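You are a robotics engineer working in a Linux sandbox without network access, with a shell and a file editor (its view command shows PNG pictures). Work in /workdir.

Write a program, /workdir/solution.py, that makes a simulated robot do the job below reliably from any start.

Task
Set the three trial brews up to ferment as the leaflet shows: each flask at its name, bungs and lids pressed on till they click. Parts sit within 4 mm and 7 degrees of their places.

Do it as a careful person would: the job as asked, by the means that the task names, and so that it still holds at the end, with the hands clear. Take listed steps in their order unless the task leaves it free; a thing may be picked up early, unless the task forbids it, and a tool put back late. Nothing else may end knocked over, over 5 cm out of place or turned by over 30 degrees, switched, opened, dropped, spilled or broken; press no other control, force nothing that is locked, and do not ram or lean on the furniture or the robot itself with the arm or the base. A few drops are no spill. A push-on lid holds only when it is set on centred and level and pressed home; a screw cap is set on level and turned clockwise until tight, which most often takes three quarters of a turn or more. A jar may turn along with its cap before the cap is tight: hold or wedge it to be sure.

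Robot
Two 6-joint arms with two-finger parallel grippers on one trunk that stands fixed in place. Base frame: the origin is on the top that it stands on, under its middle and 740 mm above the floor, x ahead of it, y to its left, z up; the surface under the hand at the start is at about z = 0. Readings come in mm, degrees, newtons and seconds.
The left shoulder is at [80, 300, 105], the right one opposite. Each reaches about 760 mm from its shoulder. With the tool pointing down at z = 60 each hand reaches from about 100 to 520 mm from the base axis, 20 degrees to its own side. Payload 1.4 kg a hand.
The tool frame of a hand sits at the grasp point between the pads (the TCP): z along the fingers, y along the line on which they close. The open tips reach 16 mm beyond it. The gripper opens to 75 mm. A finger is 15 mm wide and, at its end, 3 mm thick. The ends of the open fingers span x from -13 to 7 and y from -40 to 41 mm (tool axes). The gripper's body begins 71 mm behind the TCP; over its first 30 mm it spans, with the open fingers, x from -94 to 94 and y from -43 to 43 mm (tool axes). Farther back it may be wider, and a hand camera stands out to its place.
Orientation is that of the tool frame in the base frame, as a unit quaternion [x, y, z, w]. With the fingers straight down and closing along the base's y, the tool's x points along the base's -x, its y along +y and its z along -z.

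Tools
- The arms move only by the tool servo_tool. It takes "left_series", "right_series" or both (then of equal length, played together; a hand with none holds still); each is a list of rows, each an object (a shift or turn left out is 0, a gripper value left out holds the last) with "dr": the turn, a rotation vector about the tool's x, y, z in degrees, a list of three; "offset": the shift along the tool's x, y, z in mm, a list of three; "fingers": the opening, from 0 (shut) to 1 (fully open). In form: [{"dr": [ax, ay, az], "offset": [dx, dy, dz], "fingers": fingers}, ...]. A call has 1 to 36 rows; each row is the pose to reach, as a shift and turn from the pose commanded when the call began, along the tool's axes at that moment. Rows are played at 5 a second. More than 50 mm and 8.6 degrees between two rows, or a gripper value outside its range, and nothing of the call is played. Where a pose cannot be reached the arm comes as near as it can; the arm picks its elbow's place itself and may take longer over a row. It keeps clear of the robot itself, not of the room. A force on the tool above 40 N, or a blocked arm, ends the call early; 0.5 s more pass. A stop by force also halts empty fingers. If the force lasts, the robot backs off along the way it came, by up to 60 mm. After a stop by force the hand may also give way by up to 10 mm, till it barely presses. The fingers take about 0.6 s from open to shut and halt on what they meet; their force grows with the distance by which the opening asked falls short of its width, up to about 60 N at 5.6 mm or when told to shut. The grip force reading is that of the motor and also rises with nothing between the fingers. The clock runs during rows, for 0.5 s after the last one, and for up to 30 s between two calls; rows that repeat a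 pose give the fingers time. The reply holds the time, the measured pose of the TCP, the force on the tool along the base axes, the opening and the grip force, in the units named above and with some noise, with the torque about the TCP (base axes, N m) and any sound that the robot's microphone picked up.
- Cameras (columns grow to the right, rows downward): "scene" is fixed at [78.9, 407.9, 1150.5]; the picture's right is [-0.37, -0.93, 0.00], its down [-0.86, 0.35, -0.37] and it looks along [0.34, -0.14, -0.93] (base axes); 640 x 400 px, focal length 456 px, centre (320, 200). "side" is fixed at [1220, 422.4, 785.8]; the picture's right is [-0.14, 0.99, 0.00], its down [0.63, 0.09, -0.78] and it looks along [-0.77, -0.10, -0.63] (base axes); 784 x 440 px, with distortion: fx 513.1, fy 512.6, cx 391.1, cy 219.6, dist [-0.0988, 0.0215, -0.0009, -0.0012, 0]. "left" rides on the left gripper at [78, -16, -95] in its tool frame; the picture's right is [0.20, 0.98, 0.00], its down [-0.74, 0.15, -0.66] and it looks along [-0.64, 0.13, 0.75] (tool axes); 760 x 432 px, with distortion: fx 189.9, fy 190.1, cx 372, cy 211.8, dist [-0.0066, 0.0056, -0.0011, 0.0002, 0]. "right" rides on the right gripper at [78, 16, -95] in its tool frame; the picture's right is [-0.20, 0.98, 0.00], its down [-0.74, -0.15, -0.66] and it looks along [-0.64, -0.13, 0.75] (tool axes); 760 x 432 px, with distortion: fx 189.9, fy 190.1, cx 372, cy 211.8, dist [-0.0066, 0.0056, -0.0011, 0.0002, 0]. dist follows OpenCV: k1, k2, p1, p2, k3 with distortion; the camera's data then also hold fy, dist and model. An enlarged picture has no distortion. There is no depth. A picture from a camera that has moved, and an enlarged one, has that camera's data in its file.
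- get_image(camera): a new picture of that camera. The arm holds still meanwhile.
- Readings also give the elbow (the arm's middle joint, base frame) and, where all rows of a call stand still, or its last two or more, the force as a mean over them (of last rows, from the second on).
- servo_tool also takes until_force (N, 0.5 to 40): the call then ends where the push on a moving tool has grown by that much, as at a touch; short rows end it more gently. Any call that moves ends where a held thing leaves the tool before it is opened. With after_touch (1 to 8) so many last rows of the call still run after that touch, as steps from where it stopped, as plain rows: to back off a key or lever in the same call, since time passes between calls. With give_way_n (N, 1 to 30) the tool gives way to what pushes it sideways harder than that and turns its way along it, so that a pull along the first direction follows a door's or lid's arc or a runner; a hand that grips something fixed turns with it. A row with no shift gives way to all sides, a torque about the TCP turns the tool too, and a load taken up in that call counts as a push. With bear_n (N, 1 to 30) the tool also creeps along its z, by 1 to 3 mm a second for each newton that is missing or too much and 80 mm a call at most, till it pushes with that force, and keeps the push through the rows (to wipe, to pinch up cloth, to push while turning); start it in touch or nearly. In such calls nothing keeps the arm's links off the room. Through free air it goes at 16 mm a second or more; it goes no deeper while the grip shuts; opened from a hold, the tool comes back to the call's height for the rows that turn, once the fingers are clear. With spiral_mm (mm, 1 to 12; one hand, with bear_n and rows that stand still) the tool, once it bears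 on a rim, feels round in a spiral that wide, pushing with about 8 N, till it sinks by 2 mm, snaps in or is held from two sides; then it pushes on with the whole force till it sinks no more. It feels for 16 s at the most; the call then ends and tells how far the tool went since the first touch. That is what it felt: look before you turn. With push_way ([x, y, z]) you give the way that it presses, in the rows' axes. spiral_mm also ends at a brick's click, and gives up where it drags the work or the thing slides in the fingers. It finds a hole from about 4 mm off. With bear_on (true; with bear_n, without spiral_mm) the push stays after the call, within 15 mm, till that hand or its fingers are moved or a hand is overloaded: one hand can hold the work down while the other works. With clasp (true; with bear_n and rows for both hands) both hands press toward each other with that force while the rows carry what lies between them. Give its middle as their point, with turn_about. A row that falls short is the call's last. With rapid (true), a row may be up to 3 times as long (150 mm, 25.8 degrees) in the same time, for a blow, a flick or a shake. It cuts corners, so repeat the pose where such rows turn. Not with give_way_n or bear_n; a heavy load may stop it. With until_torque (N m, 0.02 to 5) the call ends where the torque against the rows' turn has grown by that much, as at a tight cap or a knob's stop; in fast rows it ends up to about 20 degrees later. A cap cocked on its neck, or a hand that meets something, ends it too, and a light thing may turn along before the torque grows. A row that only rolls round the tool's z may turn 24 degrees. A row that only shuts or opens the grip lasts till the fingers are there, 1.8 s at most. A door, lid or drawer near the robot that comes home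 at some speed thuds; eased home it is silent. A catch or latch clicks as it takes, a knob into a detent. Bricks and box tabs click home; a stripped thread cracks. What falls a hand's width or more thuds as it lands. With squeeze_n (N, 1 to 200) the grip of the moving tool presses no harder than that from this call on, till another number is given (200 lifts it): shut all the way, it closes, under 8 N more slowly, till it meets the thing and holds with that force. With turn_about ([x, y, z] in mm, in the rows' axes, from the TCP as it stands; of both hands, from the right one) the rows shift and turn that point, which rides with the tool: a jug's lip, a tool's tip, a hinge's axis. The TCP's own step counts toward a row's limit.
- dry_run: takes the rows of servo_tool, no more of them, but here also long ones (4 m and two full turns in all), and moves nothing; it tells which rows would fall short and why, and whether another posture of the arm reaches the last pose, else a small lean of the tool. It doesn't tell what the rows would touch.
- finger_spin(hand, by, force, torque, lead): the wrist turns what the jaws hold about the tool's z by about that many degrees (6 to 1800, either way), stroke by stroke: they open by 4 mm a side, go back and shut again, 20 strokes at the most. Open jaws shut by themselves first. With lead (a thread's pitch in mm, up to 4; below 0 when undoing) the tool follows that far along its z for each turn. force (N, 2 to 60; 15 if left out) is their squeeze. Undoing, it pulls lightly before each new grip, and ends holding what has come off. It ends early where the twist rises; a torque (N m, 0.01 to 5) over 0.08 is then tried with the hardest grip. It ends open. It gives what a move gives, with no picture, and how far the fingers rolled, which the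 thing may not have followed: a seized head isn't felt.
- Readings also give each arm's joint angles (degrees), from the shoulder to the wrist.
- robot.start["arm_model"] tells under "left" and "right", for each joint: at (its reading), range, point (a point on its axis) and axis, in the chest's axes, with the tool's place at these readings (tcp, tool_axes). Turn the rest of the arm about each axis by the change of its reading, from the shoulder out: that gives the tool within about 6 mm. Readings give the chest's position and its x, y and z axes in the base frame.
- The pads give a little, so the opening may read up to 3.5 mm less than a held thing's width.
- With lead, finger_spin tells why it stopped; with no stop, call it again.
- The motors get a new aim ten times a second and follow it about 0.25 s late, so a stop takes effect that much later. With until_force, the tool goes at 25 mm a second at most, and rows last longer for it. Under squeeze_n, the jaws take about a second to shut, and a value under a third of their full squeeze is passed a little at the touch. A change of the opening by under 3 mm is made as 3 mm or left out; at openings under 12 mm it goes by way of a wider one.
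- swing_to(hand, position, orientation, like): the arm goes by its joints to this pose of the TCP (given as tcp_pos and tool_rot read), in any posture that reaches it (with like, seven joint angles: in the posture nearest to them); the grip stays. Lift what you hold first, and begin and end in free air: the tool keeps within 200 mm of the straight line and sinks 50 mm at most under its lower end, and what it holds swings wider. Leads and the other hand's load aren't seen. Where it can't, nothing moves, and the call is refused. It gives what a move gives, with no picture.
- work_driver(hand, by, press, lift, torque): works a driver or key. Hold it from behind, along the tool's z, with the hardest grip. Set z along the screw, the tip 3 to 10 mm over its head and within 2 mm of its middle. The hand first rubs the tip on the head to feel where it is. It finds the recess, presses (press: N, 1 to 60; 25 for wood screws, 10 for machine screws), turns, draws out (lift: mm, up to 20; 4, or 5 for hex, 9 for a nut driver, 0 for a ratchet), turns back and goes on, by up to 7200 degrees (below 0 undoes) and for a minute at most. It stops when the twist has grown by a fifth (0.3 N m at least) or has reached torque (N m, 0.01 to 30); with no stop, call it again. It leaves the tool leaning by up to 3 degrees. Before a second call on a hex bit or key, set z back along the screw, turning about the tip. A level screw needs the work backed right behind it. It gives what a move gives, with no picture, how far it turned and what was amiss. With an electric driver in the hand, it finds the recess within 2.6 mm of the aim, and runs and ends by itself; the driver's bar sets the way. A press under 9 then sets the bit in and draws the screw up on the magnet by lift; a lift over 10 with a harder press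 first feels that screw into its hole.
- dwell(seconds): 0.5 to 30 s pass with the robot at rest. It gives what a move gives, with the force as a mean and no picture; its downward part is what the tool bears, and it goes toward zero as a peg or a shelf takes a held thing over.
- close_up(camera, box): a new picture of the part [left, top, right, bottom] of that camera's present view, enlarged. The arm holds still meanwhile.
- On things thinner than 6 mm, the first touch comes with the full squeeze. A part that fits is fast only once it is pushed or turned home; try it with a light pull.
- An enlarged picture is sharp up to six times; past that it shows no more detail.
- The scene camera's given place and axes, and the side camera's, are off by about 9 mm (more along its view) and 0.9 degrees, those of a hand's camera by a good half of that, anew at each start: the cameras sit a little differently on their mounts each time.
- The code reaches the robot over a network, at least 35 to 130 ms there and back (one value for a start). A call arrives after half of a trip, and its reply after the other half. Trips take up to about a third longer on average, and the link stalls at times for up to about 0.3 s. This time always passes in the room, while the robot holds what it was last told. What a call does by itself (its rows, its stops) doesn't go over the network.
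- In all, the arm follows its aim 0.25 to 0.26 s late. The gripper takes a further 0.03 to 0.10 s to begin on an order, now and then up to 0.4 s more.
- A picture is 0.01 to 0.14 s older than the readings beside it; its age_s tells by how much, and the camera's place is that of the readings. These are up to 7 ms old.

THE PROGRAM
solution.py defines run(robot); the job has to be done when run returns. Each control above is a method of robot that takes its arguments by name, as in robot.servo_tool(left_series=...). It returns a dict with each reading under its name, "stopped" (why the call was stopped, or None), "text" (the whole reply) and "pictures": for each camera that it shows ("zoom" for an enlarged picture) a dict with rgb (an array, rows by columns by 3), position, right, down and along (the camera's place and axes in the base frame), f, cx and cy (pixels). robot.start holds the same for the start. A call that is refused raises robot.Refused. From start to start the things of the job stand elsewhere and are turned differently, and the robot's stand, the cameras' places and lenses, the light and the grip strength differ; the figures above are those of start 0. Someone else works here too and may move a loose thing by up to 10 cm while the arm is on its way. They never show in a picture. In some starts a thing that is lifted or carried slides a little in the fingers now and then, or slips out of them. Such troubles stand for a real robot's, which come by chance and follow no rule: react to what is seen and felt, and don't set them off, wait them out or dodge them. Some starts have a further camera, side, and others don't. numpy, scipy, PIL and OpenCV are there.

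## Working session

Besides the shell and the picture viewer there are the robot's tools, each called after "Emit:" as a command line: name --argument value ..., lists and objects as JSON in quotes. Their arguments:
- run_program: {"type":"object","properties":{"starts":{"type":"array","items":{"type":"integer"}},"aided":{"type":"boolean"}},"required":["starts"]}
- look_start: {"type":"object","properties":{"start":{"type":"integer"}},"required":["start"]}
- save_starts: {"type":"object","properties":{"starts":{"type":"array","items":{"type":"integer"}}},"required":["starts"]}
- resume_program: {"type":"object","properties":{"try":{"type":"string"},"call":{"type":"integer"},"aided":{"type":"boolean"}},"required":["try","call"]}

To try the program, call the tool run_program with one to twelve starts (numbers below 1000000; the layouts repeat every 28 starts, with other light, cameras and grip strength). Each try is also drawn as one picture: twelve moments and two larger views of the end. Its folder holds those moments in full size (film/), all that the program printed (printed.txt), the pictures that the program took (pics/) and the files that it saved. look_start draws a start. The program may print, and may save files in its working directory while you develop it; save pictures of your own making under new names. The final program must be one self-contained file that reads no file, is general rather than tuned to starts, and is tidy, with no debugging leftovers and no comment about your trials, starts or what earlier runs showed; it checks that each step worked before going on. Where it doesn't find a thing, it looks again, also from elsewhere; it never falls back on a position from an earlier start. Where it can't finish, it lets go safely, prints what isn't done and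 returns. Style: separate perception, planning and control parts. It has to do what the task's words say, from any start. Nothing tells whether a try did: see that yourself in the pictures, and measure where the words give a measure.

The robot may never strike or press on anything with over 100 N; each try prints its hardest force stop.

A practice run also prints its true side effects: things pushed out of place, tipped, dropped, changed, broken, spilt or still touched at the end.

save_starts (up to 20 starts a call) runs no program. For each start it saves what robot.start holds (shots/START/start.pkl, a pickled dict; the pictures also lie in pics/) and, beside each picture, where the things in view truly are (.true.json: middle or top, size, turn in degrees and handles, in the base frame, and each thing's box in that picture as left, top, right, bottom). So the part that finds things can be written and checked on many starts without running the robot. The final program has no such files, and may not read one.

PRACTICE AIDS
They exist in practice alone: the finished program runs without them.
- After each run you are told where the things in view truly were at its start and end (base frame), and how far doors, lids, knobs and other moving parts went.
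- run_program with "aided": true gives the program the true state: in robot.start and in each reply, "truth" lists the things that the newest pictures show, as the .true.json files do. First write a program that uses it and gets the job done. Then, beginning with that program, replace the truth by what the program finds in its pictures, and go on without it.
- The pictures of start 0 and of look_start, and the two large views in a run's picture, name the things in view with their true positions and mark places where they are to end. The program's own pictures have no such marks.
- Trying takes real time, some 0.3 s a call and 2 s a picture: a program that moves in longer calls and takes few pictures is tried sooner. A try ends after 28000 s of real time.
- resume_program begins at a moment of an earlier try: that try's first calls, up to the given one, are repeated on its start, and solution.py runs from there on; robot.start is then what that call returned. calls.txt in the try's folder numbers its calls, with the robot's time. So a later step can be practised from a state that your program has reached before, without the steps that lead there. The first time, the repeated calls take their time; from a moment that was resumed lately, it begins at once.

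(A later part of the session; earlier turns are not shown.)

Emit:
run_program --starts '[66,84,85,86,87,90,91,92,93,94,96,98]' --aided true

```text
start 66: the program ran to its end; ended at 983 s after 822 calls; force stops 0; side effects: none; picture: runs/075_start66/film.png
truly, at the start (base frame, mm): flask stand middle [447.0, 267.0, 12.0], turned -141.0 degrees; cider flask middle [602.0, 536.0, 78.0], turned -152.0 degrees; plum wine flask middle [788.0, 448.0, 78.0], turned -123.0 degrees; ginger beer flask middle [706.0, 610.0, 78.0], turned -119.0 degrees; catch jar middle [681.0, 297.0, 58.0], turned -144.0 degrees; airlock cup middle [395.0, -37.0, 52.0], turned -112.0 degrees; airlock float middle [269.0, 239.0, 15.0], turned -120.0 degrees; airlock cup middle [369.0, -102.0, 52.0], turned -112.0 degrees; airlock float middle [146.0, 87.0, 15.0], turned -115.0 degrees; blow-off tube middle [384.0, -189.0, 88.0], turned 158.0 degrees; bored bung middle [295.0, 68.0, 14.0], turned -104.0 degrees; bored bung middle [206.0, -18.0, 14.0], turned -132.0 degrees; bored bung middle [202.0, -98.0, 14.0], turned -141.0 degrees; airlock lid middle [126.0, 23.0, 6.0], turned -113.0 degrees; airlock lid middle [95.0, -62.0, 6.0], turned -121.0 degrees; airlock holder middle [367.0, -106.0, 35.0], turned -112.0 degrees
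truly, at the end (base frame, mm): flask stand middle [447.0, 267.0, 12.0], turned -141.0 degrees; cider flask middle [562.0, 353.0, 86.0], turned 180.0 degrees; plum wine flask middle [479.0, 288.0, 86.0], turned -175.0 degrees; ginger beer flask middle [401.0, 219.0, 86.0], turned -158.0 degrees; catch jar middle [330.0, 163.0, 66.0], turned -166.0 degrees; airlock cup middle [479.0, 288.0, 195.0], turned -38.0 degrees; airlock float middle [563.0, 353.0, 203.0], turned -66.0 degrees; airlock cup middle [563.0, 353.0, 195.0], turned -87.0 degrees; blow-off tube middle [368.0, 193.0, 140.0], turned -142.0 degrees; bored bung middle [562.0, 353.0, 161.0], turned -90.0 degrees; bored bung middle [401.0, 219.0, 161.0], turned -68.0 degrees; bored bung middle [479.0, 288.0, 161.0], turned -85.0 degrees; airlock lid middle [479.0, 288.0, 235.0], turned -7.0 degrees; airlock lid middle [563.0, 353.0, 235.0], turned 46.0 degrees; airlock holder middle [365.0, -101.0, 35.0], turned -113.0 degrees
survey 46 shift [-3. -4.] []
CI 2,0,0 b2,0,0 c1,0,0 f1,0,0 l1,0,0 PL 2,-2,0 b2,-2,0 c2,-2,0 l2,-2,0 GI 1,2,0 b1,2,0 WA 1,1,0 TUBE -1,2,-2/t5
own ci 0.8,-0.0 pl 1.4,-1.1 gi -0.2,-2.4 wa 1.6,0.2
placed 14 calls 822 sim 983 real 2075 wait 1980 []

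start 84: the program ran to its end; ended at 940 s after 830 calls; force stops 0; side effects: none; picture: runs/075_start84/film.png
truly, at the start (base frame, mm): flask stand middle [441.0, 209.0, 12.0], turned -139.0 degrees; cider flask middle [576.0, 471.0, 78.0], turned -145.0 degrees; plum wine flask middle [725.0, 341.0, 78.0], turned -140.0 degrees; ginger beer flask middle [659.0, 579.0, 78.0], turned -106.0 degrees; catch jar middle [628.0, 212.0, 58.0], turned -134.0 degrees; airlock cup middle [347.0, -98.0, 52.0], turned -99.0 degrees; airlock float middle [253.0, 36.0, 15.0], turned -136.0 degrees; airlock cup middle [335.0, -167.0, 52.0], turned -99.0 degrees; airlock float middle [94.0, 69.0, 15.0], turned -147.0 degrees; blow-off tube middle [370.0, -247.0, 88.0], turned 173.0 degrees; bored bung middle [391.0, -5.0, 14.0], turned -153.0 degrees; bored bung middle [277.0, -21.0, 14.0], turned -101.0 degrees; bored bung middle [168.0, -124.0, 14.0], turned -133.0 degrees; airlock lid middle [141.0, -39.0, 6.0], turned -133.0 degrees; airlock lid middle [128.0, -183.0, 6.0], turned -140.0 degrees; airlock holder middle [335.0, -172.0, 35.0], turned -99.0 degrees
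truly, at the end (base frame, mm): flask stand middle [441.0, 209.0, 12.0], turned -139.0 degrees; cider flask middle [553.0, 301.0, 86.0], turned -156.0 degrees; plum wine flask middle [473.0, 231.0, 86.0], turned -139.0 degrees; ginger beer flask middle [393.0, 162.0, 86.0], turned -169.0 degrees; catch jar middle [326.0, 103.0, 66.0], turned -163.0 degrees; airlock cup middle [473.0, 231.0, 195.0], turned -40.0 degrees; airlock float middle [474.0, 231.0, 203.0], turned -74.0 degrees; airlock cup middle [554.0, 300.0, 195.0], turned -33.0 degrees; airlock float middle [553.0, 300.0, 203.0], turned -24.0 degrees; blow-off tube middle [362.0, 135.0, 140.0], turned -139.0 degrees; bored bung middle [553.0, 301.0, 161.0], turned -156.0 degrees; bored bung middle [473.0, 231.0, 161.0], turned -49.0 degrees; bored bung middle [393.0, 162.0, 161.0], turned -79.0 degrees; airlock lid middle [474.0, 231.0, 235.0], turned -52.0 degrees; airlock lid middle [554.0, 300.0, 235.0], turned -1.0 degrees; airlock holder middle [333.0, -169.0, 35.0], turned -100.0 degrees
survey 49 shift [ 3. -7.] []
CI 0,-2,0 b0,-2,0 c0,-1,0 f1,-1,0 l0,-1,0 PL 1,-2,0 b1,-2,0 c1,-2,0 f1,-1,0 l1,-1,0 GI 2,-2,0 b2,-2,0 WA 1,-1,0 TUBE -1,-2,-2/t5
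own ci -0.2,-1.1 pl 0.9,-0.8 gi 0.9,-0.3 wa 1.7,-0.7
placed 14 calls 830 sim 940 real 2140 wait 2039 ["577 take: the float isn't where it was", '736 glide: out of reach, approached as far as the arm can: row 2 (row 2: the arm ']

start 85: the program ran to its end; ended at 977 s after 837 calls; force stops 0; side effects: none; picture: runs/075_start85/film.png
truly, at the start (base frame, mm): flask stand middle [235.0, 326.0, 12.0], turned -88.0 degrees; cider flask middle [120.0, 626.0, 78.0], turned -104.0 degrees; plum wine flask middle [316.0, 729.0, 78.0], turned -102.0 degrees; ginger beer flask middle [162.0, 760.0, 78.0], turned -121.0 degrees; catch jar middle [264.0, 616.0, 58.0], turned -59.0 degrees; airlock cup middle [451.0, 165.0, 52.0], turned -95.0 degrees; airlock float middle [83.0, 119.0, 15.0], turned -122.0 degrees; airlock cup middle [444.0, 95.0, 52.0], turned -95.0 degrees; airlock float middle [193.0, 58.0, 15.0], turned -62.0 degrees; blow-off tube middle [484.0, 16.0, 88.0], turned 175.0 degrees; bored bung middle [338.0, 67.0, 14.0], turned -100.0 degrees; bored bung middle [259.0, 32.0, 14.0], turned -93.0 degrees; bored bung middle [131.0, 48.0, 14.0], turned -55.0 degrees; airlock lid middle [117.0, -46.0, 6.0], turned -103.0 degrees; airlock lid middle [127.0, -108.0, 6.0], turned -90.0 degrees; leaflet middle [573.0, 441.0, 133.0], turned -102.0 degrees
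truly, at the end (base frame, mm): flask stand middle [235.0, 326.0, 12.0], turned -88.0 degrees; cider flask middle [233.0, 470.0, 86.0], turned -129.0 degrees; plum wine flask middle [237.0, 368.0, 86.0], turned -123.0 degrees; ginger beer flask middle [242.0, 263.0, 86.0], turned 148.0 degrees; catch jar middle [247.0, 170.0, 66.0], turned -144.0 degrees; airlock cup middle [237.0, 367.0, 195.0], turned -22.0 degrees; airlock cup middle [234.0, 470.0, 195.0], turned 4.0 degrees; blow-off tube middle [244.0, 220.0, 142.0], turned -87.0 degrees; bored bung middle [237.0, 368.0, 161.0], turned -33.0 degrees; bored bung middle [242.0, 263.0, 161.0], turned -32.0 degrees; bored bung middle [233.0, 470.0, 161.0], turned 51.0 degrees; airlock lid middle [234.0, 470.0, 235.0], turned 77.0 degrees; airlock lid middle [237.0, 367.0, 235.0], turned 23.0 degrees; pressing plate middle [219.0, -787.0, 20.0], turned -90.0 degrees
survey 52 shift [-14.  -2.] [('leaflet', [64.0, -22.0], 0)]
CI 1,-3,0 b1,-3,0 c1,-2,0 l1,-2,0 PL -2,-3,0 b-2,-3,0 c-1,-3,0 l-1,-3,0 GI -2,-1,0 b-2,-1,0 WA 1,1,0 TUBE -2,-1,0/t1
own ci -1.0,-2.1 pl -0.2,-1.4 gi -1.1,-0.9 wa 2.2,0.3
placed 14 calls 837 sim 977 real 2107 wait 2002 ["682 put: the water isn't where it was", "701 put: the water isn't where it was", "719 put: the water isn't where it was"]

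start 86: the program ran to its end; ended at 857 s after 736 calls; force stops 0; side effects: none; picture: runs/075_start86/film.png
truly, at the start (base frame, mm): flask stand middle [392.0, 202.0, 12.0], turned -135.0 degrees; cider flask middle [569.0, 505.0, 78.0], turned -140.0 degrees; plum wine flask middle [618.0, 350.0, 78.0], turned -146.0 degrees; ginger beer flask middle [792.0, 460.0, 78.0], turned -136.0 degrees; catch jar middle [689.0, 287.0, 58.0], turned -168.0 degrees; airlock cup middle [447.0, 1.0, 52.0], turned -137.0 degrees; airlock float middle [146.0, 145.0, 15.0], turned -132.0 degrees; airlock cup middle [396.0, -47.0, 52.0], turned -137.0 degrees; airlock float middle [228.0, 41.0, 15.0], turned -167.0 degrees; blow-off tube middle [373.0, -132.0, 88.0], turned 133.0 degrees; bored bung middle [324.0, -2.0, 14.0], turned -121.0 degrees; bored bung middle [261.0, -31.0, 14.0], turned -108.0 degrees; bored bung middle [251.0, -125.0, 14.0], turned -136.0 degrees; airlock lid middle [134.0, -84.0, 6.0], turned -131.0 degrees; airlock lid middle [73.0, -142.0, 6.0], turned -157.0 degrees; airlock holder middle [392.0, -50.0, 35.0], turned -137.0 degrees
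truly, at the end (base frame, mm): flask stand middle [392.0, 202.0, 12.0], turned -135.0 degrees; cider flask middle [497.0, 299.0, 86.0], turned -164.0 degrees; plum wine flask middle [421.0, 226.0, 86.0], turned -169.0 degrees; ginger beer flask middle [349.0, 152.0, 86.0], turned -179.0 degrees; catch jar middle [284.0, 88.0, 66.0], turned 91.0 degrees; airlock cup middle [422.0, 226.0, 195.0], turned -48.0 degrees; airlock float middle [424.0, 225.0, 203.0], turned 5.0 degrees; airlock cup middle [498.0, 299.0, 195.0], turned -20.0 degrees; airlock float middle [498.0, 299.0, 203.0], turned 159.0 degrees; blow-off tube middle [318.0, 123.0, 140.0], turned -136.0 degrees; bored bung middle [497.0, 299.0, 161.0], turned -74.0 degrees; bored bung middle [421.0, 226.0, 161.0], turned -79.0 degrees; bored bung middle [349.0, 152.0, 161.0], turned -89.0 degrees; airlock lid middle [422.0, 226.0, 235.0], turned -60.0 degrees; airlock lid middle [498.0, 299.0, 235.0], turned -48.0 degrees; airlock holder middle [391.0, -49.0, 35.0], turned -138.0 degrees
survey 50 shift [-7. -7.] []
CI 2,0,0 b2,0,0 c1,0,0 f1,0,0 l1,0,0 PL 3,-2,0 b3,-2,0 c2,-2,0 f1,0,0 l2,-2,0 GI 1,-1,0 b1,-1,0 WA 2,-2,0 TUBE -1,-2,-2/t5
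own ci 0.7,-0.7 pl 1.6,-1.3 gi 0.1,-0.3 wa 1.6,0.1
placed 14 calls 736 sim 857 real 1891 wait 1788 []

start 87: the program ran to its end; ended at 1057 s after 902 calls; force stops 1, the hardest at 40 N; side effects: none; picture: runs/075_start87/film.png
truly, at the start (base frame, mm): flask stand middle [403.0, 304.0, 12.0], turned -132.0 degrees; cider flask middle [598.0, 512.0, 78.0], turned -131.0 degrees; plum wine flask middle [778.0, 423.0, 78.0], turned -121.0 degrees; ginger beer flask middle [702.0, 560.0, 78.0], turned -157.0 degrees; catch jar middle [603.0, 233.0, 58.0], turned -141.0 degrees; airlock cup middle [389.0, 55.0, 52.0], turned -125.0 degrees; airlock float middle [188.0, 180.0, 15.0], turned -149.0 degrees; airlock cup middle [349.0, -3.0, 52.0], turned -125.0 degrees; airlock float middle [131.0, 245.0, 15.0], turned -123.0 degrees; blow-off tube middle [345.0, -91.0, 88.0], turned 145.0 degrees; bored bung middle [255.0, 80.0, 14.0], turned -149.0 degrees; bored bung middle [205.0, 19.0, 14.0], turned -136.0 degrees; bored bung middle [118.0, -38.0, 14.0], turned -137.0 degrees; airlock lid middle [58.0, 96.0, 6.0], turned -126.0 degrees; airlock lid middle [126.0, 59.0, 6.0], turned -144.0 degrees; airlock holder middle [346.0, -7.0, 35.0], turned -125.0 degrees
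truly, at the end (base frame, mm): flask stand middle [403.0, 304.0, 12.0], turned -132.0 degrees; cider flask middle [505.0, 409.0, 86.0], turned -130.0 degrees; plum wine flask middle [434.0, 332.0, 86.0], turned -146.0 degrees; ginger beer flask middle [361.0, 252.0, 86.0], turned -168.0 degrees; catch jar middle [301.0, 185.0, 66.0], turned -157.0 degrees; airlock cup middle [434.0, 332.0, 195.0], turned -14.0 degrees; airlock float middle [431.0, 332.0, 203.0], turned -151.0 degrees; airlock cup middle [506.0, 409.0, 195.0], turned -78.0 degrees; airlock float middle [506.0, 409.0, 203.0], turned -55.0 degrees; blow-off tube middle [333.0, 221.0, 140.0], turned -132.0 degrees; bored bung middle [434.0, 332.0, 161.0], turned -146.0 degrees; bored bung middle [361.0, 252.0, 161.0], turned -78.0 degrees; bored bung middle [505.0, 409.0, 161.0], turned -40.0 degrees; airlock lid middle [434.0, 332.0, 235.0], turned 52.0 degrees; airlock lid middle [506.0, 409.0, 235.0], turned 33.0 degrees; airlock holder middle [345.0, -6.0, 35.0], turned -125.0 degrees
survey 46 shift [-1. -4.] []
CI -1,0,0 b-1,0,0 c-2,0,0 f-2,0,0 l-2,0,0 PL -2,-2,0 b-2,-2,0 c-2,-2,0 f0,-4,0 l-2,-2,0 GI 2,-2,0 b2,-2,0 WA 2,-2,0 TUBE 0,-2,-2/t5
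own ci 0.7,-1.0 pl 0.3,-1.1 gi -1.1,1.0 wa 1.5,-0.9
placed 14 calls 902 sim 1056 real 2356 wait 2238 ['486 press: stopped in row 8 (left hand): the force on the tool passed its limit a', '617 glide: out of reach, approached as far as the arm can: row 2 (row 2: the arm ', "680 come_in: the arm can't reach there", "680 put: the float can't be set down as it is held", "680 put: the float can't be set down as it is held", '750 take: the lid has been moved']

start 90: the program ran to its end; ended at 1005 s after 860 calls; force stops 0; side effects: none; picture: runs/075_start90/film.png
truly, at the start (base frame, mm): flask stand middle [388.0, 223.0, 12.0], turned -129.0 degrees; cider flask middle [570.0, 479.0, 78.0], turned -140.0 degrees; plum wine flask middle [762.0, 350.0, 78.0], turned -162.0 degrees; ginger beer flask middle [743.0, 484.0, 78.0], turned -124.0 degrees; catch jar middle [633.0, 215.0, 58.0], turned -102.0 degrees; airlock cup middle [435.0, -10.0, 52.0], turned -135.0 degrees; airlock float middle [200.0, 205.0, 15.0], turned -121.0 degrees; airlock cup middle [386.0, -60.0, 52.0], turned -135.0 degrees; airlock float middle [214.0, 30.0, 15.0], turned -165.0 degrees; blow-off tube middle [367.0, -146.0, 88.0], turned 135.0 degrees; bored bung middle [261.0, -20.0, 14.0], turned -150.0 degrees; bored bung middle [230.0, -111.0, 14.0], turned -141.0 degrees; bored bung middle [145.0, -88.0, 14.0], turned -107.0 degrees; airlock lid middle [130.0, 35.0, 6.0], turned -153.0 degrees; airlock lid middle [56.0, 124.0, 6.0], turned -113.0 degrees; airlock holder middle [382.0, -63.0, 35.0], turned -135.0 degrees
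truly, at the end (base frame, mm): flask stand middle [388.0, 223.0, 12.0], turned -129.0 degrees; cider flask middle [484.0, 329.0, 86.0], turned -116.0 degrees; plum wine flask middle [416.0, 250.0, 86.0], turned 174.0 degrees; ginger beer flask middle [352.0, 171.0, 86.0], turned 141.0 degrees; catch jar middle [293.0, 98.0, 66.0], turned -138.0 degrees; airlock cup middle [416.0, 250.0, 195.0], turned -48.0 degrees; airlock float middle [485.0, 329.0, 203.0], turned -154.0 degrees; airlock cup middle [485.0, 329.0, 195.0], turned -18.0 degrees; airlock float middle [416.0, 250.0, 203.0], turned -122.0 degrees; blow-off tube middle [324.0, 137.0, 142.0], turned -129.0 degrees; bored bung middle [484.0, 329.0, 161.0], turned -116.0 degrees; bored bung middle [416.0, 250.0, 161.0], turned -96.0 degrees; bored bung middle [352.0, 171.0, 161.0], turned -39.0 degrees; airlock lid middle [416.0, 250.0, 235.0], turned -148.0 degrees; airlock lid middle [485.0, 329.0, 235.0], turned -131.0 degrees; airlock holder middle [380.0, -61.0, 35.0], turned -135.0 degrees
survey 46 shift [-7. 13.] []
CI 2,2,0 b2,2,0 c2,3,0 f2,3,0 l2,3,0 PL 1,-1,0 b1,-1,0 c1,-1,0 f1,-1,0 l1,-1,0 GI -2,-1,0 b-2,-1,0 WA 2,-1,0 TUBE -2,-2,0/t1
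own ci 0.8,-0.5 pl 0.1,-1.0 gi -2.1,-0.6 wa 1.9,-0.0
placed 14 calls 860 sim 1005 real 2185 wait 2085 ["672 take: the lid isn't where it was"]

start 91: the program ran to its end; ended at 910 s after 792 calls; force stops 0; side effects: none; picture: runs/075_start91/film.png
truly, at the start (base frame, mm): flask stand middle [423.0, 269.0, 12.0], turned -139.0 degrees; cider flask middle [617.0, 469.0, 78.0], turned -120.0 degrees; plum wine flask middle [785.0, 401.0, 78.0], turned -116.0 degrees; ginger beer flask middle [745.0, 582.0, 78.0], turned -157.0 degrees; catch jar middle [675.0, 251.0, 58.0], turned -143.0 degrees; airlock cup middle [389.0, 19.0, 52.0], turned -113.0 degrees; airlock float middle [174.0, 215.0, 15.0], turned -165.0 degrees; airlock cup middle [362.0, -46.0, 52.0], turned -113.0 degrees; airlock float middle [149.0, 122.0, 15.0], turned -172.0 degrees; blow-off tube middle [377.0, -133.0, 88.0], turned 157.0 degrees; bored bung middle [290.0, 61.0, 14.0], turned -127.0 degrees; bored bung middle [206.0, -10.0, 14.0], turned -111.0 degrees; bored bung middle [164.0, -111.0, 14.0], turned -125.0 degrees; airlock lid middle [232.0, 111.0, 6.0], turned -114.0 degrees; airlock lid middle [156.0, 40.0, 6.0], turned -144.0 degrees; airlock holder middle [360.0, -50.0, 35.0], turned -113.0 degrees
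truly, at the end (base frame, mm): flask stand middle [423.0, 269.0, 12.0], turned -139.0 degrees; cider flask middle [535.0, 360.0, 86.0], turned -154.0 degrees; plum wine flask middle [455.0, 291.0, 86.0], turned -144.0 degrees; ginger beer flask middle [376.0, 222.0, 86.0], turned 128.0 degrees; catch jar middle [308.0, 162.0, 66.0], turned -168.0 degrees; airlock cup middle [535.0, 359.0, 195.0], turned -72.0 degrees; airlock float middle [536.0, 359.0, 203.0], turned -53.0 degrees; airlock cup middle [456.0, 291.0, 195.0], turned -7.0 degrees; airlock float middle [457.0, 291.0, 203.0], turned -46.0 degrees; blow-off tube middle [344.0, 194.0, 140.0], turned -139.0 degrees; bored bung middle [535.0, 360.0, 161.0], turned -64.0 degrees; bored bung middle [455.0, 291.0, 161.0], turned -54.0 degrees; bored bung middle [376.0, 222.0, 161.0], turned -52.0 degrees; airlock lid middle [535.0, 359.0, 235.0], turned -102.0 degrees; airlock lid middle [456.0, 291.0, 235.0], turned -79.0 degrees; airlock holder middle [358.0, -47.0, 35.0], turned -114.0 degrees
survey 46 shift [-8. -8.] []
CI 1,-1,0 b1,-1,0 c1,0,0 f1,0,0 l1,0,0 PL 1,-2,0 b1,-2,0 c1,-1,0 f0,0,0 l1,-1,0 GI 1,-1,0 b1,-1,0 WA 2,-1,0 TUBE 0,-1,-2/t5
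own ci -0.7,-1.3 pl 1.4,-2.4 gi 1.3,0.2 wa 2.1,-0.2
placed 14 calls 792 sim 910 real 2044 wait 1940 ["405 take: the bung isn't where it was"]

start 92: the program ran to its end; ended at 841 s after 732 calls; force stops 0; side effects: none; picture: runs/075_start92/film.png
truly, at the start (base frame, mm): flask stand middle [424.0, 247.0, 12.0], turned -144.0 degrees; cider flask middle [610.0, 432.0, 78.0], turned -139.0 degrees; plum wine flask middle [736.0, 349.0, 78.0], turned -131.0 degrees; ginger beer flask middle [717.0, 500.0, 78.0], turned -138.0 degrees; catch jar middle [615.0, 239.0, 58.0], turned -108.0 degrees; airlock cup middle [424.0, -19.0, 52.0], turned -142.0 degrees; airlock float middle [291.0, 34.0, 15.0], turned -166.0 degrees; airlock cup middle [369.0, -63.0, 52.0], turned -142.0 degrees; airlock float middle [254.0, 67.0, 15.0], turned -126.0 degrees; blow-off tube middle [340.0, -147.0, 88.0], turned 129.0 degrees; bored bung middle [235.0, 10.0, 14.0], turned -148.0 degrees; bored bung middle [206.0, -117.0, 14.0], turned -153.0 degrees; bored bung middle [131.0, -87.0, 14.0], turned -140.0 degrees; airlock lid middle [61.0, 79.0, 6.0], turned -167.0 degrees; airlock lid middle [140.0, 24.0, 6.0], turned -168.0 degrees; airlock holder middle [365.0, -66.0, 35.0], turned -142.0 degrees
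truly, at the end (base frame, mm): flask stand middle [424.0, 247.0, 12.0], turned -144.0 degrees; cider flask middle [545.0, 327.0, 86.0], turned -155.0 degrees; plum wine flask middle [457.0, 266.0, 86.0], turned -170.0 degrees; ginger beer flask middle [371.0, 205.0, 86.0], turned -156.0 degrees; catch jar middle [299.0, 152.0, 66.0], turned -137.0 degrees; airlock cup middle [458.0, 267.0, 195.0], turned -36.0 degrees; airlock float middle [458.0, 267.0, 203.0], turned -146.0 degrees; airlock cup middle [544.0, 327.0, 195.0], turned -66.0 degrees; airlock float middle [543.0, 327.0, 203.0], turned -114.0 degrees; blow-off tube middle [338.0, 181.0, 140.0], turned -144.0 degrees; bored bung middle [545.0, 327.0, 161.0], turned -65.0 degrees; bored bung middle [457.0, 266.0, 161.0], turned -80.0 degrees; bored bung middle [371.0, 205.0, 161.0], turned -66.0 degrees; airlock lid middle [544.0, 327.0, 235.0], turned -24.0 degrees; airlock lid middle [458.0, 267.0, 235.0], turned -102.0 degrees; airlock holder middle [363.0, -64.0, 35.0], turned -143.0 degrees
survey 46 shift [-13. -12.] []
CI 0,0,0 b0,0,0 c1,0,0 f2,-1,0 l1,0,0 PL 2,-2,0 b2,-2,0 c1,-2,0 f1,-2,0 l1,-2,0 GI 3,-3,0 b3,-3,0 WA 2,-3,0 TUBE 0,-3,-2/t6
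own ci -1.1,0.5 pl 1.8,-1.2 gi -1.5,0.4 wa 1.8,-1.3
placed 14 calls 732 sim 841 real 1836 wait 1749 []

start 93: the program ran to its end; ended at 1037 s after 919 calls; force stops 0; side effects: none; picture: runs/075_start93/film.png
truly, at the start (base frame, mm): flask stand middle [451.0, 250.0, 12.0], turned -146.0 degrees; cider flask middle [589.0, 533.0, 78.0], turned -108.0 degrees; plum wine flask middle [784.0, 385.0, 78.0], turned -134.0 degrees; ginger beer flask middle [732.0, 520.0, 78.0], turned -124.0 degrees; catch jar middle [652.0, 429.0, 58.0], turned -151.0 degrees; airlock cup middle [435.0, 26.0, 52.0], turned -128.0 degrees; airlock float middle [228.0, 206.0, 15.0], turned -133.0 degrees; airlock cup middle [392.0, -29.0, 52.0], turned -128.0 degrees; airlock float middle [135.0, 124.0, 15.0], turned -109.0 degrees; blow-off tube middle [383.0, -117.0, 88.0], turned 142.0 degrees; bored bung middle [279.0, 47.0, 14.0], turned -130.0 degrees; bored bung middle [232.0, -10.0, 14.0], turned -126.0 degrees; bored bung middle [194.0, -86.0, 14.0], turned -155.0 degrees; airlock lid middle [139.0, 34.0, 6.0], turned -121.0 degrees; airlock lid middle [68.0, 71.0, 6.0], turned -129.0 degrees; airlock holder middle [389.0, -33.0, 35.0], turned -128.0 degrees
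truly, at the end (base frame, mm): flask stand middle [451.0, 250.0, 12.0], turned -146.0 degrees; cider flask middle [573.0, 326.0, 86.0], turned -119.0 degrees; plum wine flask middle [485.0, 268.0, 86.0], turned -154.0 degrees; ginger beer flask middle [400.0, 209.0, 86.0], turned 172.0 degrees; catch jar middle [325.0, 159.0, 66.0], turned 173.0 degrees; airlock cup middle [485.0, 268.0, 195.0], turned -29.0 degrees; airlock float middle [572.0, 327.0, 203.0], turned -62.0 degrees; airlock cup middle [573.0, 326.0, 195.0], turned -64.0 degrees; airlock float middle [484.0, 267.0, 203.0], turned -120.0 degrees; blow-off tube middle [365.0, 186.0, 141.0], turned -147.0 degrees; bored bung middle [400.0, 209.0, 161.0], turned -98.0 degrees; bored bung middle [485.0, 268.0, 161.0], turned -64.0 degrees; bored bung middle [573.0, 326.0, 161.0], turned -119.0 degrees; airlock lid middle [485.0, 268.0, 235.0], turned -69.0 degrees; airlock lid middle [573.0, 326.0, 235.0], turned 10.0 degrees; airlock holder middle [384.0, -27.0, 35.0], turned -130.0 degrees
survey 49 shift [-1. -1.] []
CI 1,-1,0 b1,-1,0 c1,-1,0 f2,-2,0 l1,-1,0 PL 2,-2,0 b2,-2,0 c2,-2,0 f3,-2,0 l2,-2,0 GI 0,-1,0 b0,-1,0 WA 0,-1,0 TUBE -2,-1,-1/t4
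own ci 2.2,-0.2 pl 2.5,-1.3 gi -1.4,0.6 wa 1.9,-1.0
placed 14 calls 919 sim 1037 real 2329 wait 2219 ["514 confirm: the bung doesn't sit as it should"]

start 94: the program ran to its end; ended at 1145 s after 942 calls; force stops 0; side effects: none; picture: runs/075_start94/film.png
truly, at the start (base frame, mm): flask stand middle [447.0, 267.0, 12.0], turned -141.0 degrees; cider flask middle [602.0, 536.0, 78.0], turned -152.0 degrees; plum wine flask middle [788.0, 448.0, 78.0], turned -123.0 degrees; ginger beer flask middle [706.0, 610.0, 78.0], turned -119.0 degrees; catch jar middle [681.0, 297.0, 58.0], turned -144.0 degrees; airlock cup middle [395.0, -37.0, 52.0], turned -112.0 degrees; airlock float middle [269.0, 239.0, 15.0], turned -120.0 degrees; airlock cup middle [369.0, -102.0, 52.0], turned -112.0 degrees; airlock float middle [146.0, 87.0, 15.0], turned -115.0 degrees; blow-off tube middle [384.0, -189.0, 88.0], turned 158.0 degrees; bored bung middle [295.0, 68.0, 14.0], turned -104.0 degrees; bored bung middle [206.0, -18.0, 14.0], turned -132.0 degrees; bored bung middle [202.0, -98.0, 14.0], turned -141.0 degrees; airlock lid middle [126.0, 23.0, 6.0], turned -113.0 degrees; airlock lid middle [95.0, -62.0, 6.0], turned -121.0 degrees; airlock holder middle [367.0, -106.0, 35.0], turned -112.0 degrees
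truly, at the end (base frame, mm): flask stand middle [447.0, 267.0, 12.0], turned -141.0 degrees; cider flask middle [563.0, 352.0, 86.0], turned 162.0 degrees; plum wine flask middle [481.0, 289.0, 86.0], turned 175.0 degrees; ginger beer flask middle [402.0, 220.0, 86.0], turned -164.0 degrees; catch jar middle [330.0, 163.0, 66.0], turned -168.0 degrees; airlock cup middle [481.0, 289.0, 195.0], turned -41.0 degrees; airlock float middle [480.0, 289.0, 203.0], turned -72.0 degrees; airlock cup middle [563.0, 353.0, 195.0], turned -53.0 degrees; airlock float middle [563.0, 353.0, 203.0], turned 32.0 degrees; blow-off tube middle [369.0, 194.0, 141.0], turned -142.0 degrees; bored bung middle [563.0, 352.0, 161.0], turned -108.0 degrees; bored bung middle [481.0, 289.0, 161.0], turned -95.0 degrees; bored bung middle [402.0, 220.0, 161.0], turned -74.0 degrees; airlock lid middle [481.0, 289.0, 235.0], turned -8.0 degrees; airlock lid middle [563.0, 353.0, 235.0], turned 11.0 degrees; airlock holder middle [363.0, -100.0, 35.0], turned -113.0 degrees
survey 56 shift [-5.  2.] []
CI 1,1,0 b1,1,0 c1,0,0 f1,0,0 l1,0,0 PL 0,-2,0 b0,-2,0 c0,-2,0 f1,-2,0 l0,-2,0 GI 0,2,0 b0,2,0 WA 1,1,0 TUBE -2,2,-1/t3
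own ci -0.0,-0.2 pl -0.6,-0.6 gi -1.3,0.5 wa 3.4,0.4
placed 14 calls 942 sim 1145 real 2502 wait 2383 ["617 take: the float isn't where it was", "793 take: the lid isn't where it was", "806 take: the lid isn't where it was"]

start 96: the program ran to its end; ended at 971 s after 847 calls; force stops 0; side effects: none; picture: runs/075_start96/film.png
truly, at the start (base frame, mm): flask stand middle [428.0, 236.0, 12.0], turned -136.0 degrees; cider flask middle [642.0, 435.0, 78.0], turned -135.0 degrees; plum wine flask middle [763.0, 335.0, 78.0], turned -118.0 degrees; ginger beer flask middle [758.0, 487.0, 78.0], turned -97.0 degrees; catch jar middle [559.0, 199.0, 58.0], turned -173.0 degrees; airlock cup middle [347.0, -10.0, 52.0], turned -103.0 degrees; airlock float middle [182.0, 109.0, 15.0], turned -130.0 degrees; airlock cup middle [331.0, -78.0, 52.0], turned -103.0 degrees; airlock float middle [85.0, 99.0, 15.0], turned -123.0 degrees; blow-off tube middle [360.0, -162.0, 88.0], turned 167.0 degrees; bored bung middle [230.0, 13.0, 14.0], turned -161.0 degrees; bored bung middle [179.0, -35.0, 14.0], turned -142.0 degrees; bored bung middle [131.0, -120.0, 14.0], turned -137.0 degrees; airlock lid middle [105.0, -15.0, 6.0], turned -105.0 degrees; airlock lid middle [25.0, -111.0, 6.0], turned -118.0 degrees; airlock holder middle [330.0, -83.0, 35.0], turned -103.0 degrees
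truly, at the end (base frame, mm): flask stand middle [428.0, 236.0, 12.0], turned -136.0 degrees; cider flask middle [536.0, 334.0, 86.0], turned -136.0 degrees; plum wine flask middle [458.0, 259.0, 86.0], turned -127.0 degrees; ginger beer flask middle [385.0, 189.0, 86.0], turned -125.0 degrees; catch jar middle [319.0, 123.0, 66.0], turned 164.0 degrees; airlock cup middle [459.0, 259.0, 195.0], turned -48.0 degrees; airlock cup middle [536.0, 333.0, 195.0], turned -35.0 degrees; airlock float middle [536.0, 333.0, 203.0], turned 7.0 degrees; blow-off tube middle [354.0, 158.0, 142.0], turned -136.0 degrees; bored bung middle [536.0, 334.0, 161.0], turned -136.0 degrees; bored bung middle [458.0, 259.0, 161.0], turned -37.0 degrees; bored bung middle [385.0, 189.0, 161.0], turned -125.0 degrees; airlock lid middle [459.0, 259.0, 235.0], turned 28.0 degrees; airlock lid middle [536.0, 334.0, 235.0], turned 50.0 degrees
survey 51 shift [-3. -1.] []
CI -1,-1,0 b-1,-1,0 c0,-1,0 f0,-1,0 l-1,-1,0 PL 2,-2,0 b2,-2,0 c2,-1,0 l2,-1,0 GI -1,-2,0 b-1,-2,0 WA 2,0,0 TUBE -1,-1,0/t1
own ci 0.3,0.0 pl 1.2,-1.1 gi -2.0,-1.8 wa 1.9,-0.1
placed 14 calls 847 sim 971 real 2094 wait 1995 ["480 confirm: the bung doesn't sit as it should", '694 take: the lid has been moved']

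start 98: the program ran to its end; ended at 1099 s after 880 calls; force stops 0; side effects: none; picture: runs/075_start98/film.png
truly, at the start (base frame, mm): flask stand middle [431.0, 266.0, 12.0], turned -135.0 degrees; cider flask middle [484.0, 526.0, 78.0], turned -112.0 degrees; plum wine flask middle [620.0, 511.0, 78.0], turned -125.0 degrees; ginger beer flask middle [793.0, 542.0, 78.0], turned -123.0 degrees; catch jar middle [682.0, 307.0, 58.0], turned -109.0 degrees; airlock cup middle [327.0, 6.0, 52.0], turned -140.0 degrees; airlock float middle [211.0, 236.0, 15.0], turned -132.0 degrees; airlock cup middle [274.0, -40.0, 52.0], turned -140.0 degrees; airlock float middle [202.0, 133.0, 15.0], turned -116.0 degrees; blow-off tube middle [247.0, -124.0, 88.0], turned 130.0 degrees; bored bung middle [235.0, 90.0, 14.0], turned -134.0 degrees; bored bung middle [172.0, 30.0, 14.0], turned -139.0 degrees; bored bung middle [135.0, -57.0, 14.0], turned -156.0 degrees; airlock lid middle [49.0, 113.0, 6.0], turned -121.0 degrees; airlock lid middle [125.0, 82.0, 6.0], turned -169.0 degrees; airlock holder middle [270.0, -43.0, 35.0], turned -140.0 degrees
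truly, at the end (base frame, mm): flask stand middle [431.0, 266.0, 12.0], turned -135.0 degrees; cider flask middle [538.0, 366.0, 86.0], turned -129.0 degrees; plum wine flask middle [462.0, 290.0, 86.0], turned -160.0 degrees; ginger beer flask middle [387.0, 216.0, 86.0], turned -176.0 degrees; catch jar middle [324.0, 152.0, 66.0], turned -146.0 degrees; airlock cup middle [538.0, 366.0, 195.0], turned -80.0 degrees; airlock float middle [538.0, 367.0, 203.0], turned -41.0 degrees; airlock cup middle [462.0, 290.0, 195.0], turned -9.0 degrees; airlock float middle [463.0, 290.0, 203.0], turned -32.0 degrees; blow-off tube middle [357.0, 187.0, 140.0], turned -136.0 degrees; bored bung middle [462.0, 290.0, 161.0], turned -70.0 degrees; bored bung middle [387.0, 216.0, 161.0], turned -86.0 degrees; bored bung middle [538.0, 366.0, 161.0], turned -129.0 degrees; airlock lid middle [538.0, 366.0, 235.0], turned 57.0 degrees; airlock lid middle [462.0, 290.0, 235.0], turned -61.0 degrees; airlock holder middle [268.0, -40.0, 35.0], turned -140.0 degrees
survey 46 shift [ 5. -1.] []
CI -1,-1,0 b-1,-1,0 c-1,-1,0 f-2,-2,0 l-1,-1,0 PL 1,-1,0 b1,-1,0 c1,-1,0 f0,0,0 l1,-1,0 GI 1,-2,0 b1,-2,0 WA 1,-1,0 TUBE -1,-2,-2/t5
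own ci -1.1,-1.2 pl 1.2,-2.0 gi -1.6,0.7 wa 1.4,-0.2
placed 14 calls 880 sim 1099 real 2463 wait 2357 []
```

```bash
cd /workdir; cp -r src src_075b; cat tools/t77.py; cat src/j_handle.py
```

```text
exec(open('/workdir/tools/dev.py').read())
A={}
for run in sys.argv[1:]:
    row={}
    for ck in sorted(glob.glob(run+'/ck_*.pkl'),key=lambda f:int(f.split('_')[-1][:-4])):
        J=checkpoint(ck); n=len(J.placed)
        if n in (4,7,9,13,14): row[n]=[J.placed[v,v].local[:2,3]-WELLS[v][:2] for v in VESSELS]
    for n in row: A.setdefault(n,[]).append(row[n])
    print(run[-7:],' | '.join(' '.join(f'{x:.1f},{y:.1f}' for x,y in row[n]) for n in (4,7,14) if n in row))
print(VESSELS,WELLS)
for n in A: print(n,np.mean(A[n],0).round(1).tolist(),np.std(A[n],0).round(1).tolist())
# ======================================================================================
# CONTROL: taking, placing and pressing, guided by the cameras
# ======================================================================================

class Lost(Failure):
    """A thing isn't where it was thought to be."""

    def __init__(self, thing):
        super().__init__(f"the {thing.kind} isn't where it was")
        self.thing = thing


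class Handler:
    """Handles things with one arm."""

    # Pushes, as shares of the force that clicks, with twists in degrees: to get a thing in, and home.
    EASING = [(0.3, 0), (0.4, 4), (0.45, -4)]
    PRESSING = [(0.4, 0), (0.7, 0), (0.95, 0), (1, 5), (1.05, -5), (1.1, 6), (1.1, -6),
                (0.4, 0), (0.9, 0), (1.1, 6), (1.15, -6), (1.18, 7)]
    SETTLING = [(2, 0), (5, 2), (8, -2), (11, 0)]          # the same in N, for what only has to slide down
    AIMS = (0, 1.5, -1.5, 0, 3, -3)
    # How much farther than its opening the hand's camera sees a thing that is truly centred.
    SEEN_FARTHER = {"bung": -1.0, "lid": 1.2, "tube": 1.6}

    def __init__(self, arm, finder, planner):
        self.arm, self.finder, self.planner = arm, finder, planner
        self.eyes, self.world, self.hand = finder.eyes, arm.world, arm.hand
        self.camera = self.eyes.cameras[arm.side]
        self.refuge = None          # while the hand is among things: a pose in free air straight behind it
        self.origin = None          # the seat that the held thing came from
        self.clicks = 0             # how many had been heard when it was taken

    @property
    def load(self):
        return self.world.carried(self.hand)

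    @property
    def clicked(self):
        """Whether there has been a click since the last thing was taken."""
        return self.arm.link.clicks > self.clicks

    # ---------------------------------------------------------------- looking

    def look_about(self, camera):
        """Calibrates by the things in view, and sees to it that none of them has been moved."""
        picture = self.eyes.take(camera)
        seen = self.eyes.look_round(camera, picture)
        for thing in self.finder.strayed(camera, picture):
            if thing not in seen and not self.eyes.look(camera, [thing]):
                was = thing.pose
                if self.finder.find_again(thing, self.eyes.overhead) and np.abs(thing.pose - was)[:2, 3].max() > 8:
                    raise Failure(f"the {thing.kind} has been moved")

    def watch(self, *bodies):
        """Measures bodies with the hand's camera, or else with another."""
        unseen = self._unseen(bodies)
        if unseen:
            raise Lost(unseen[0])

    def _unseen(self, bodies):
        for camera in (self.camera, *self.eyes.fixed):
            seen = self.eyes.look(camera, bodies)
            bodies = [body for body in bodies if body not in seen]
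        return bodies

    # ---------------------------------------------------------------- through the air

    def withdraw(self):
        """Goes back to free air."""
        refuge, self.refuge = self.refuge, None
        if refuge is not None:
            self.arm.bias = np.zeros(6)
            try:
                self.arm.glide(refuge)
            except Failure:
                self.arm.back_off((refuge - self.hand.pose)[:3, 3], 0.15)
        self.arm.synchronise()

    def _router(self):
        load = None if self.load is None else apply(self.load.local, self.load.shape.skin)
        sway = 0 if self.load is not None and self.load.kind in VESSELS else 25 * DEG
        return Router(Clearance(self.world, self.hand, self.hand.opening, load=load), self.eyes.rng, sway)

    def travel(self, goal, short=0):
        """Goes through free air to a goal, or stops short of it by so many steps."""
        self.withdraw()
        router = self._router()
        corners = router.way(self.hand.pose, goal)
        stances = np.concatenate([router.line(a, b, 8)[1:] for a, b in itertools.pairwise(corners)])
        if len(stances) > 1.5 * short:
            self.arm.follow(router.poses(stances[:len(stances) - short]), 0.7 if router.sway else 0.45)

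    def approach(self, goal):
        """Goes to where a function says, asking it again after a look from near by."""
        self.look_about(self.eyes.overhead)
        self.travel(goal(), short=10)
        self.look_about(self.camera)
        if self.load is not None:
            self.watch(self.load)
        self.travel(goal())
        self.look_about(self.camera)

    def park(self, bearing):
        """Draws the hand in, high up, as near to a bearing (counted outwards) as there is room."""
        self.withdraw()
        router = self._router()
        spots, lean = [(220, 310), (320, 330), (400, 330), (400, 260), (130, 340)], (42 * DEG, 0)
        if self.load is not None:
            spots, lean = [(460, 230), (460, 290), (460, 350), *spots[3::-1]], tool_angles(self.hand.pose)[1:]
        stances = np.array([(self.hand.kinematics.sign * (bearing + change * DEG), *spot, 0, *lean)
                            for change in sorted(range(-120, 121, 10), key=abs) for spot in spots])
        poses = router.poses(stances)
        gaps, room = router.clearance.judge(poses)
        free = poses[(gaps > 30) & (room > 4 * DEG)]
        distances = np.linalg.norm((free - self.hand.pose)[:, :3, 3], axis=1)
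        for index in dict.fromkeys([0, distances.argmin()] if len(free) else []):
            with contextlib.suppress(Failure):
                return self.travel(free[index]) if distances[index] > 25 else None
        raise Failure("there is no room to park the arm")

    # ---------------------------------------------------------------- taking

    def take(self, thing, grip, seat):
        """Grips a thing, and lifts it unless it is on the seat that it is to go to."""
        hold = HOLDS[thing.kind]
        self.withdraw()
        self.arm.open(hold.opening)
        self.approach(lambda: shifted(grip.at(thing.pose), grip.away))
        self.watch(thing)
        self.refuge = self.hand.pose
        self.arm.glide(shifted(grip.at(thing.pose), 0.35 * grip.away))
        for allowed in (2, 2, 2.5, 3, 4):
            goal = grip.at(thing.pose)
            self.arm.come_in(goal, shifted(goal, 0.25 * grip.away))
            self.watch(thing)
            if np.linalg.norm((grip.at(thing.pose) - self.hand.pose)[:3, 3]) < allowed:
                self._grasp(thing, hold)
                return None if self._is_on(seat) else self._lift(grip)
        raise Failure(f"the hand doesn't get to the {thing.kind}")

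    def _grasp(self, thing, hold):
        self.origin, self.clicks = present_seat(thing), self.arm.link.clicks
        self.arm.shut(hold.squeeze)
        self.world.attach(thing, self.hand)
        self.world.loosen(thing, spread((1.5, 1.5, 0.7), (1, 1, 3)))
        if not self.has_hold() or self._unseen([thing]):
            self.world.attach(thing, self.origin.base)
            self.arm.open(hold.opening)
            raise Lost(thing)
        self.arm.push = hold.weight * UP
        self.refuge = shifted(self.hand.pose, (self.origin.hover + 15) * UP)

    def _is_on(self, seat):
        return self.clicked or seat.holds(self.load)

    def _lift(self, grip):
        """Draws the held thing out of its seat in steps, keeping it centred, till it is seen to be clear."""
        thing, seat, self.arm.bias = self.load, self.origin, np.zeros(6)
        for height in [*np.arange(16, seat.mouth, 16), seat.hover, seat.hover + 10, seat.hover + 25]:
            self.arm.glide(grip.over(seat, height))
            self.eyes.look(self.camera, seat.bases)
            self.watch(thing)
            if seat.height(thing) > seat.hover - 8:
                self.refuge = None
                return
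        raise Failure(f"the {thing.kind} doesn't come out")

    def has_hold(self):
        width = HOLDS[self.load.kind].width
        return 0.7 * width - 3 < self.hand.opening < width + 4

    # ---------------------------------------------------------------- placing

    def put(self, seat):
        """Sets the held thing on a seat and lets go."""
        thing = self.load
        grips = self.planner.leaving(self.hand, thing, seat)
        try:
            if grips.score.max() < 0:
                raise Failure(f"the {thing.kind} can't be set down as it is held")
            aimed = seat if self._is_on(seat) else self._enter(seat, grips.best(thing))
            way = self._fasten(aimed, grips.sweep(thing)) if seat.press else 0
            if thing.kind == "bung" and self.clicked:
                self._wring(seat, grips, way)
        except Failure:
            if not self.clicked:
                raise
        self._let_go(seat, grips.nearest(thing, self.hand.pose))

    def confirm(self, thing, seat):
        """Draws the hand back, and makes sure that a thing sits on its seat, unless it has dropped out of sight."""
        self.withdraw()
        if not seat.drop:
            self.watch(*seat.bases, thing)
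            for camera in self.eyes.fixed:
                if not seat.holds(thing):
                    self.eyes.look(camera, [*seat.bases, thing])
            if not seat.holds(thing) or (seat.press and not self.clicked):
                raise Failure(f"the {thing.kind} doesn't sit as it should")
            self.world.settle(thing, seat)

    def _enter(self, seat, grip):
        """Gets the thing into its opening, trying nearer and farther, which a camera tells worst. Gives the aim."""
        thing, ahead = self.load, turn(2, grip.heading)[:, 0]
        self.approach(lambda: grip.over(seat, seat.hover + 4))
        for camera in self.eyes.fixed:
            self.eyes.look(camera, [*seat.bases, thing])
        for shift in self.AIMS:
            aimed = seat.aimed((shift + self.SEEN_FARTHER.get(thing.kind, 0)) * ahead)
            self.watch(*seat.bases, thing)
            self._align(aimed, grip, seat.mouth, 14.0)
            self.refuge = grip.over(seat, seat.hover + 4)
            if self._lower(aimed, grip):
                return aimed
            self._relieve()
            self.withdraw()
        raise Failure(f"the {thing.kind} catches on the way in")

    def _align(self, seat, grip, mouth, margin):
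        """Brings those of the thing's tips that aren't in yet to rest just above their openings."""
        thing = self.load
        for allowed in (0.7, 0.7, 0.8, 0.9, 1.1, 1.3, 1.6, 2.0):
            height = mouth + margin
            self.arm.come_in(grip.over(seat, height), grip.over(seat, height + 10))
            self.watch(*seat.bases, thing)
            margin = min(6 + abs(seat.height(thing) - height), 14)
            misses = (seat.offsets(thing) - seat.course(height))[seat.mouths <= mouth, :2]
            if margin < 8.5 and np.linalg.norm(misses, axis=1).max() < allowed + seat.leeway:
                return
        raise Failure(f"the {thing.kind} doesn't come to rest over its place")

    def _descend(self, seat, grip, bottom):
        """Goes down in steps; tells whether the thing kept up."""
        thing = self.load
        top = seat.height(thing)
        for height in np.linspace(top, bottom, int(abs(top - bottom) / 12) + 2)[1:]:
            self.arm.glide(grip.over(seat, height), 0.08)
            self.eyes.look(self.camera, [*seat.bases, thing])
            if seat.height(thing) > max(height + 5, seat.mouths.min() - 3):
                return False
        return True

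    def _lower(self, seat, grip):
        """Tells whether the thing went in."""
        thing = self.load
        for mouth in seat.mouths[seat.mouths < seat.mouth]:
            if not self._descend(seat, grip, mouth + 16):
                return False
            self._align(seat, grip, mouth, 7.0)
        if not self._descend(seat, grip, seat.rest):
            return False
        if seat.press:
            return any(self._push(seat, grip, share * seat.press, twist) or seat.height(thing) < 0.6 * seat.mouth
                       for share, twist in self.EASING)
        for force, twist in self.SETTLING * (not seat.rest):
            self._push(seat, grip, force, twist)
            if seat.height(thing) < (1.5 if seat.base else 4):
                break
        return seat.height(thing) < seat.rest + 5

    def _push(self, seat, grip, force, twist):
        """Presses on the thing, keeping it centred and level. Tells whether it has clicked."""
        thing, self.arm.bias = self.load, np.zeros(6)
        with contextlib.suppress(Stopped):
            self.arm.press(force, grip.over(seat, max(seat.height(thing), 0), twist * DEG))
        self.eyes.look(self.camera, [*seat.bases, thing])
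        return self.clicked

    def _fasten(self, seat, grips):
        """Presses till it clicks. A thing may not take hold as it is turned, so each of the grips is tried.

        Gives the way that it was turned last: 1, -1, or 0 if not at all.
        """
        thing, tried, way = self.load, [], 0
        for grip in grips:
            if tried and not self.clicked:
                way = int(np.sign(wrap(grip.heading - tried[-1])))
                self._swivel(seat, grip, 2.5)
            for share, twist in self.PRESSING * (grip.heading not in tried):
                if self.clicked or self._push(seat, grip, share * seat.press, twist):
                    return way
                if seat.height(thing) < 1.5 and share >= seat.sure:
                    break
            tried.append(grip.heading)
        return way

    def _swivel(self, seat, grip, lift):
        """Turns to another grip without pressing."""
        self._relieve()
        self.arm.glide(grip.over(seat, seat.height(self.load) + lift), 0.25)
        self.refuge = grip.over(seat, seat.hover + 4)
        self.eyes.look(self.camera, [*seat.bases, self.load])

    def _wring(self, seat, grips, way):
        """A bung may click with one side only. Turned on under a load that keeps its flask still, it comes home."""
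        pair = grips.span(self.load, self.hand.pose)
        for count, sense in enumerate((way or 1) * np.array([1, -1, -1, 1])):
            if (count or not way) and np.linalg.norm(seat.offsets(self.load)[0, :2]) < 1.1:
                return
            start, end = pair[::sense]
            self._swivel(seat, start, 0)
            for twist in np.linspace(0, np.degrees(wrap(end.heading - start.heading)), 4):
                self._push(seat, start, 0.9 * seat.press, twist)

    def _relieve(self):
        if self.arm.push[2] < 0:
            self.arm.bear(0, rows=4)

    def _let_go(self, seat, grip):
        thing = self.load
        with contextlib.suppress(Stopped):
            self.arm.bear(0, rows=5)
        self.arm.open(HOLDS[thing.kind].opening)
        self.world.attach(thing, seat.base)
        place = seat.local if seat.drop else shifted(thing.local, -seat.height(thing) * UP)
        self.world.reset(thing, place, seat.base, spread(2, 2))
        self.refuge = shifted(self.hand.pose, grip.away)

    def put_aside(self):
        """Sets a held thing back into what it came from, or else on the bench."""
        thing = self.load
        if thing is None:
            return None
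        seats = [*self.planner.bench_seats(thing, [self.hand])[:20], self.origin]
        for seat in sorted(seats, key=lambda seat: seat.base is None):
            if self.planner.leaving(self.hand, thing, seat).score.max() >= 0:
                self.put(seat)
                return self.confirm(thing, seat)
        raise Failure(f"there is no place to set the {thing.kind} down")

    def set_down(self):
        """As a last resort, lowers a held thing onto whatever is below it, and lets go."""
        thing = self.load
        if thing is None:
            return
        clearance = self._router().clearance
        depths = np.arange(0, self.hand.pose[2, 3], 2)
        gaps, _ = clearance.judge(shifted(self.hand.pose, -depths[:, None] * UP))
        with contextlib.suppress(Failure):
            self.arm.glide(shifted(self.hand.pose, -depths[np.argmax(gaps <= 0)] * UP))
            self.arm.bear(0)
        self.arm.open(HOLDS[thing.kind].opening)
        self.world.attach(thing, None)
        self.refuge = self.hand.pose @ frame(-50 * UP)

    def notice_drop(self):
        """If the fingers have lost what they held, it is taken to be on the bench below; gives it."""
        thing = self.load
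        if thing is None or self.has_hold():
            return None
        self.world.reset(thing, upright(thing.pose[:3, 3] * (1, 1, 0)), None, Finder.ON_BENCH)
        self.arm.push = np.zeros(3)
        return thing
```

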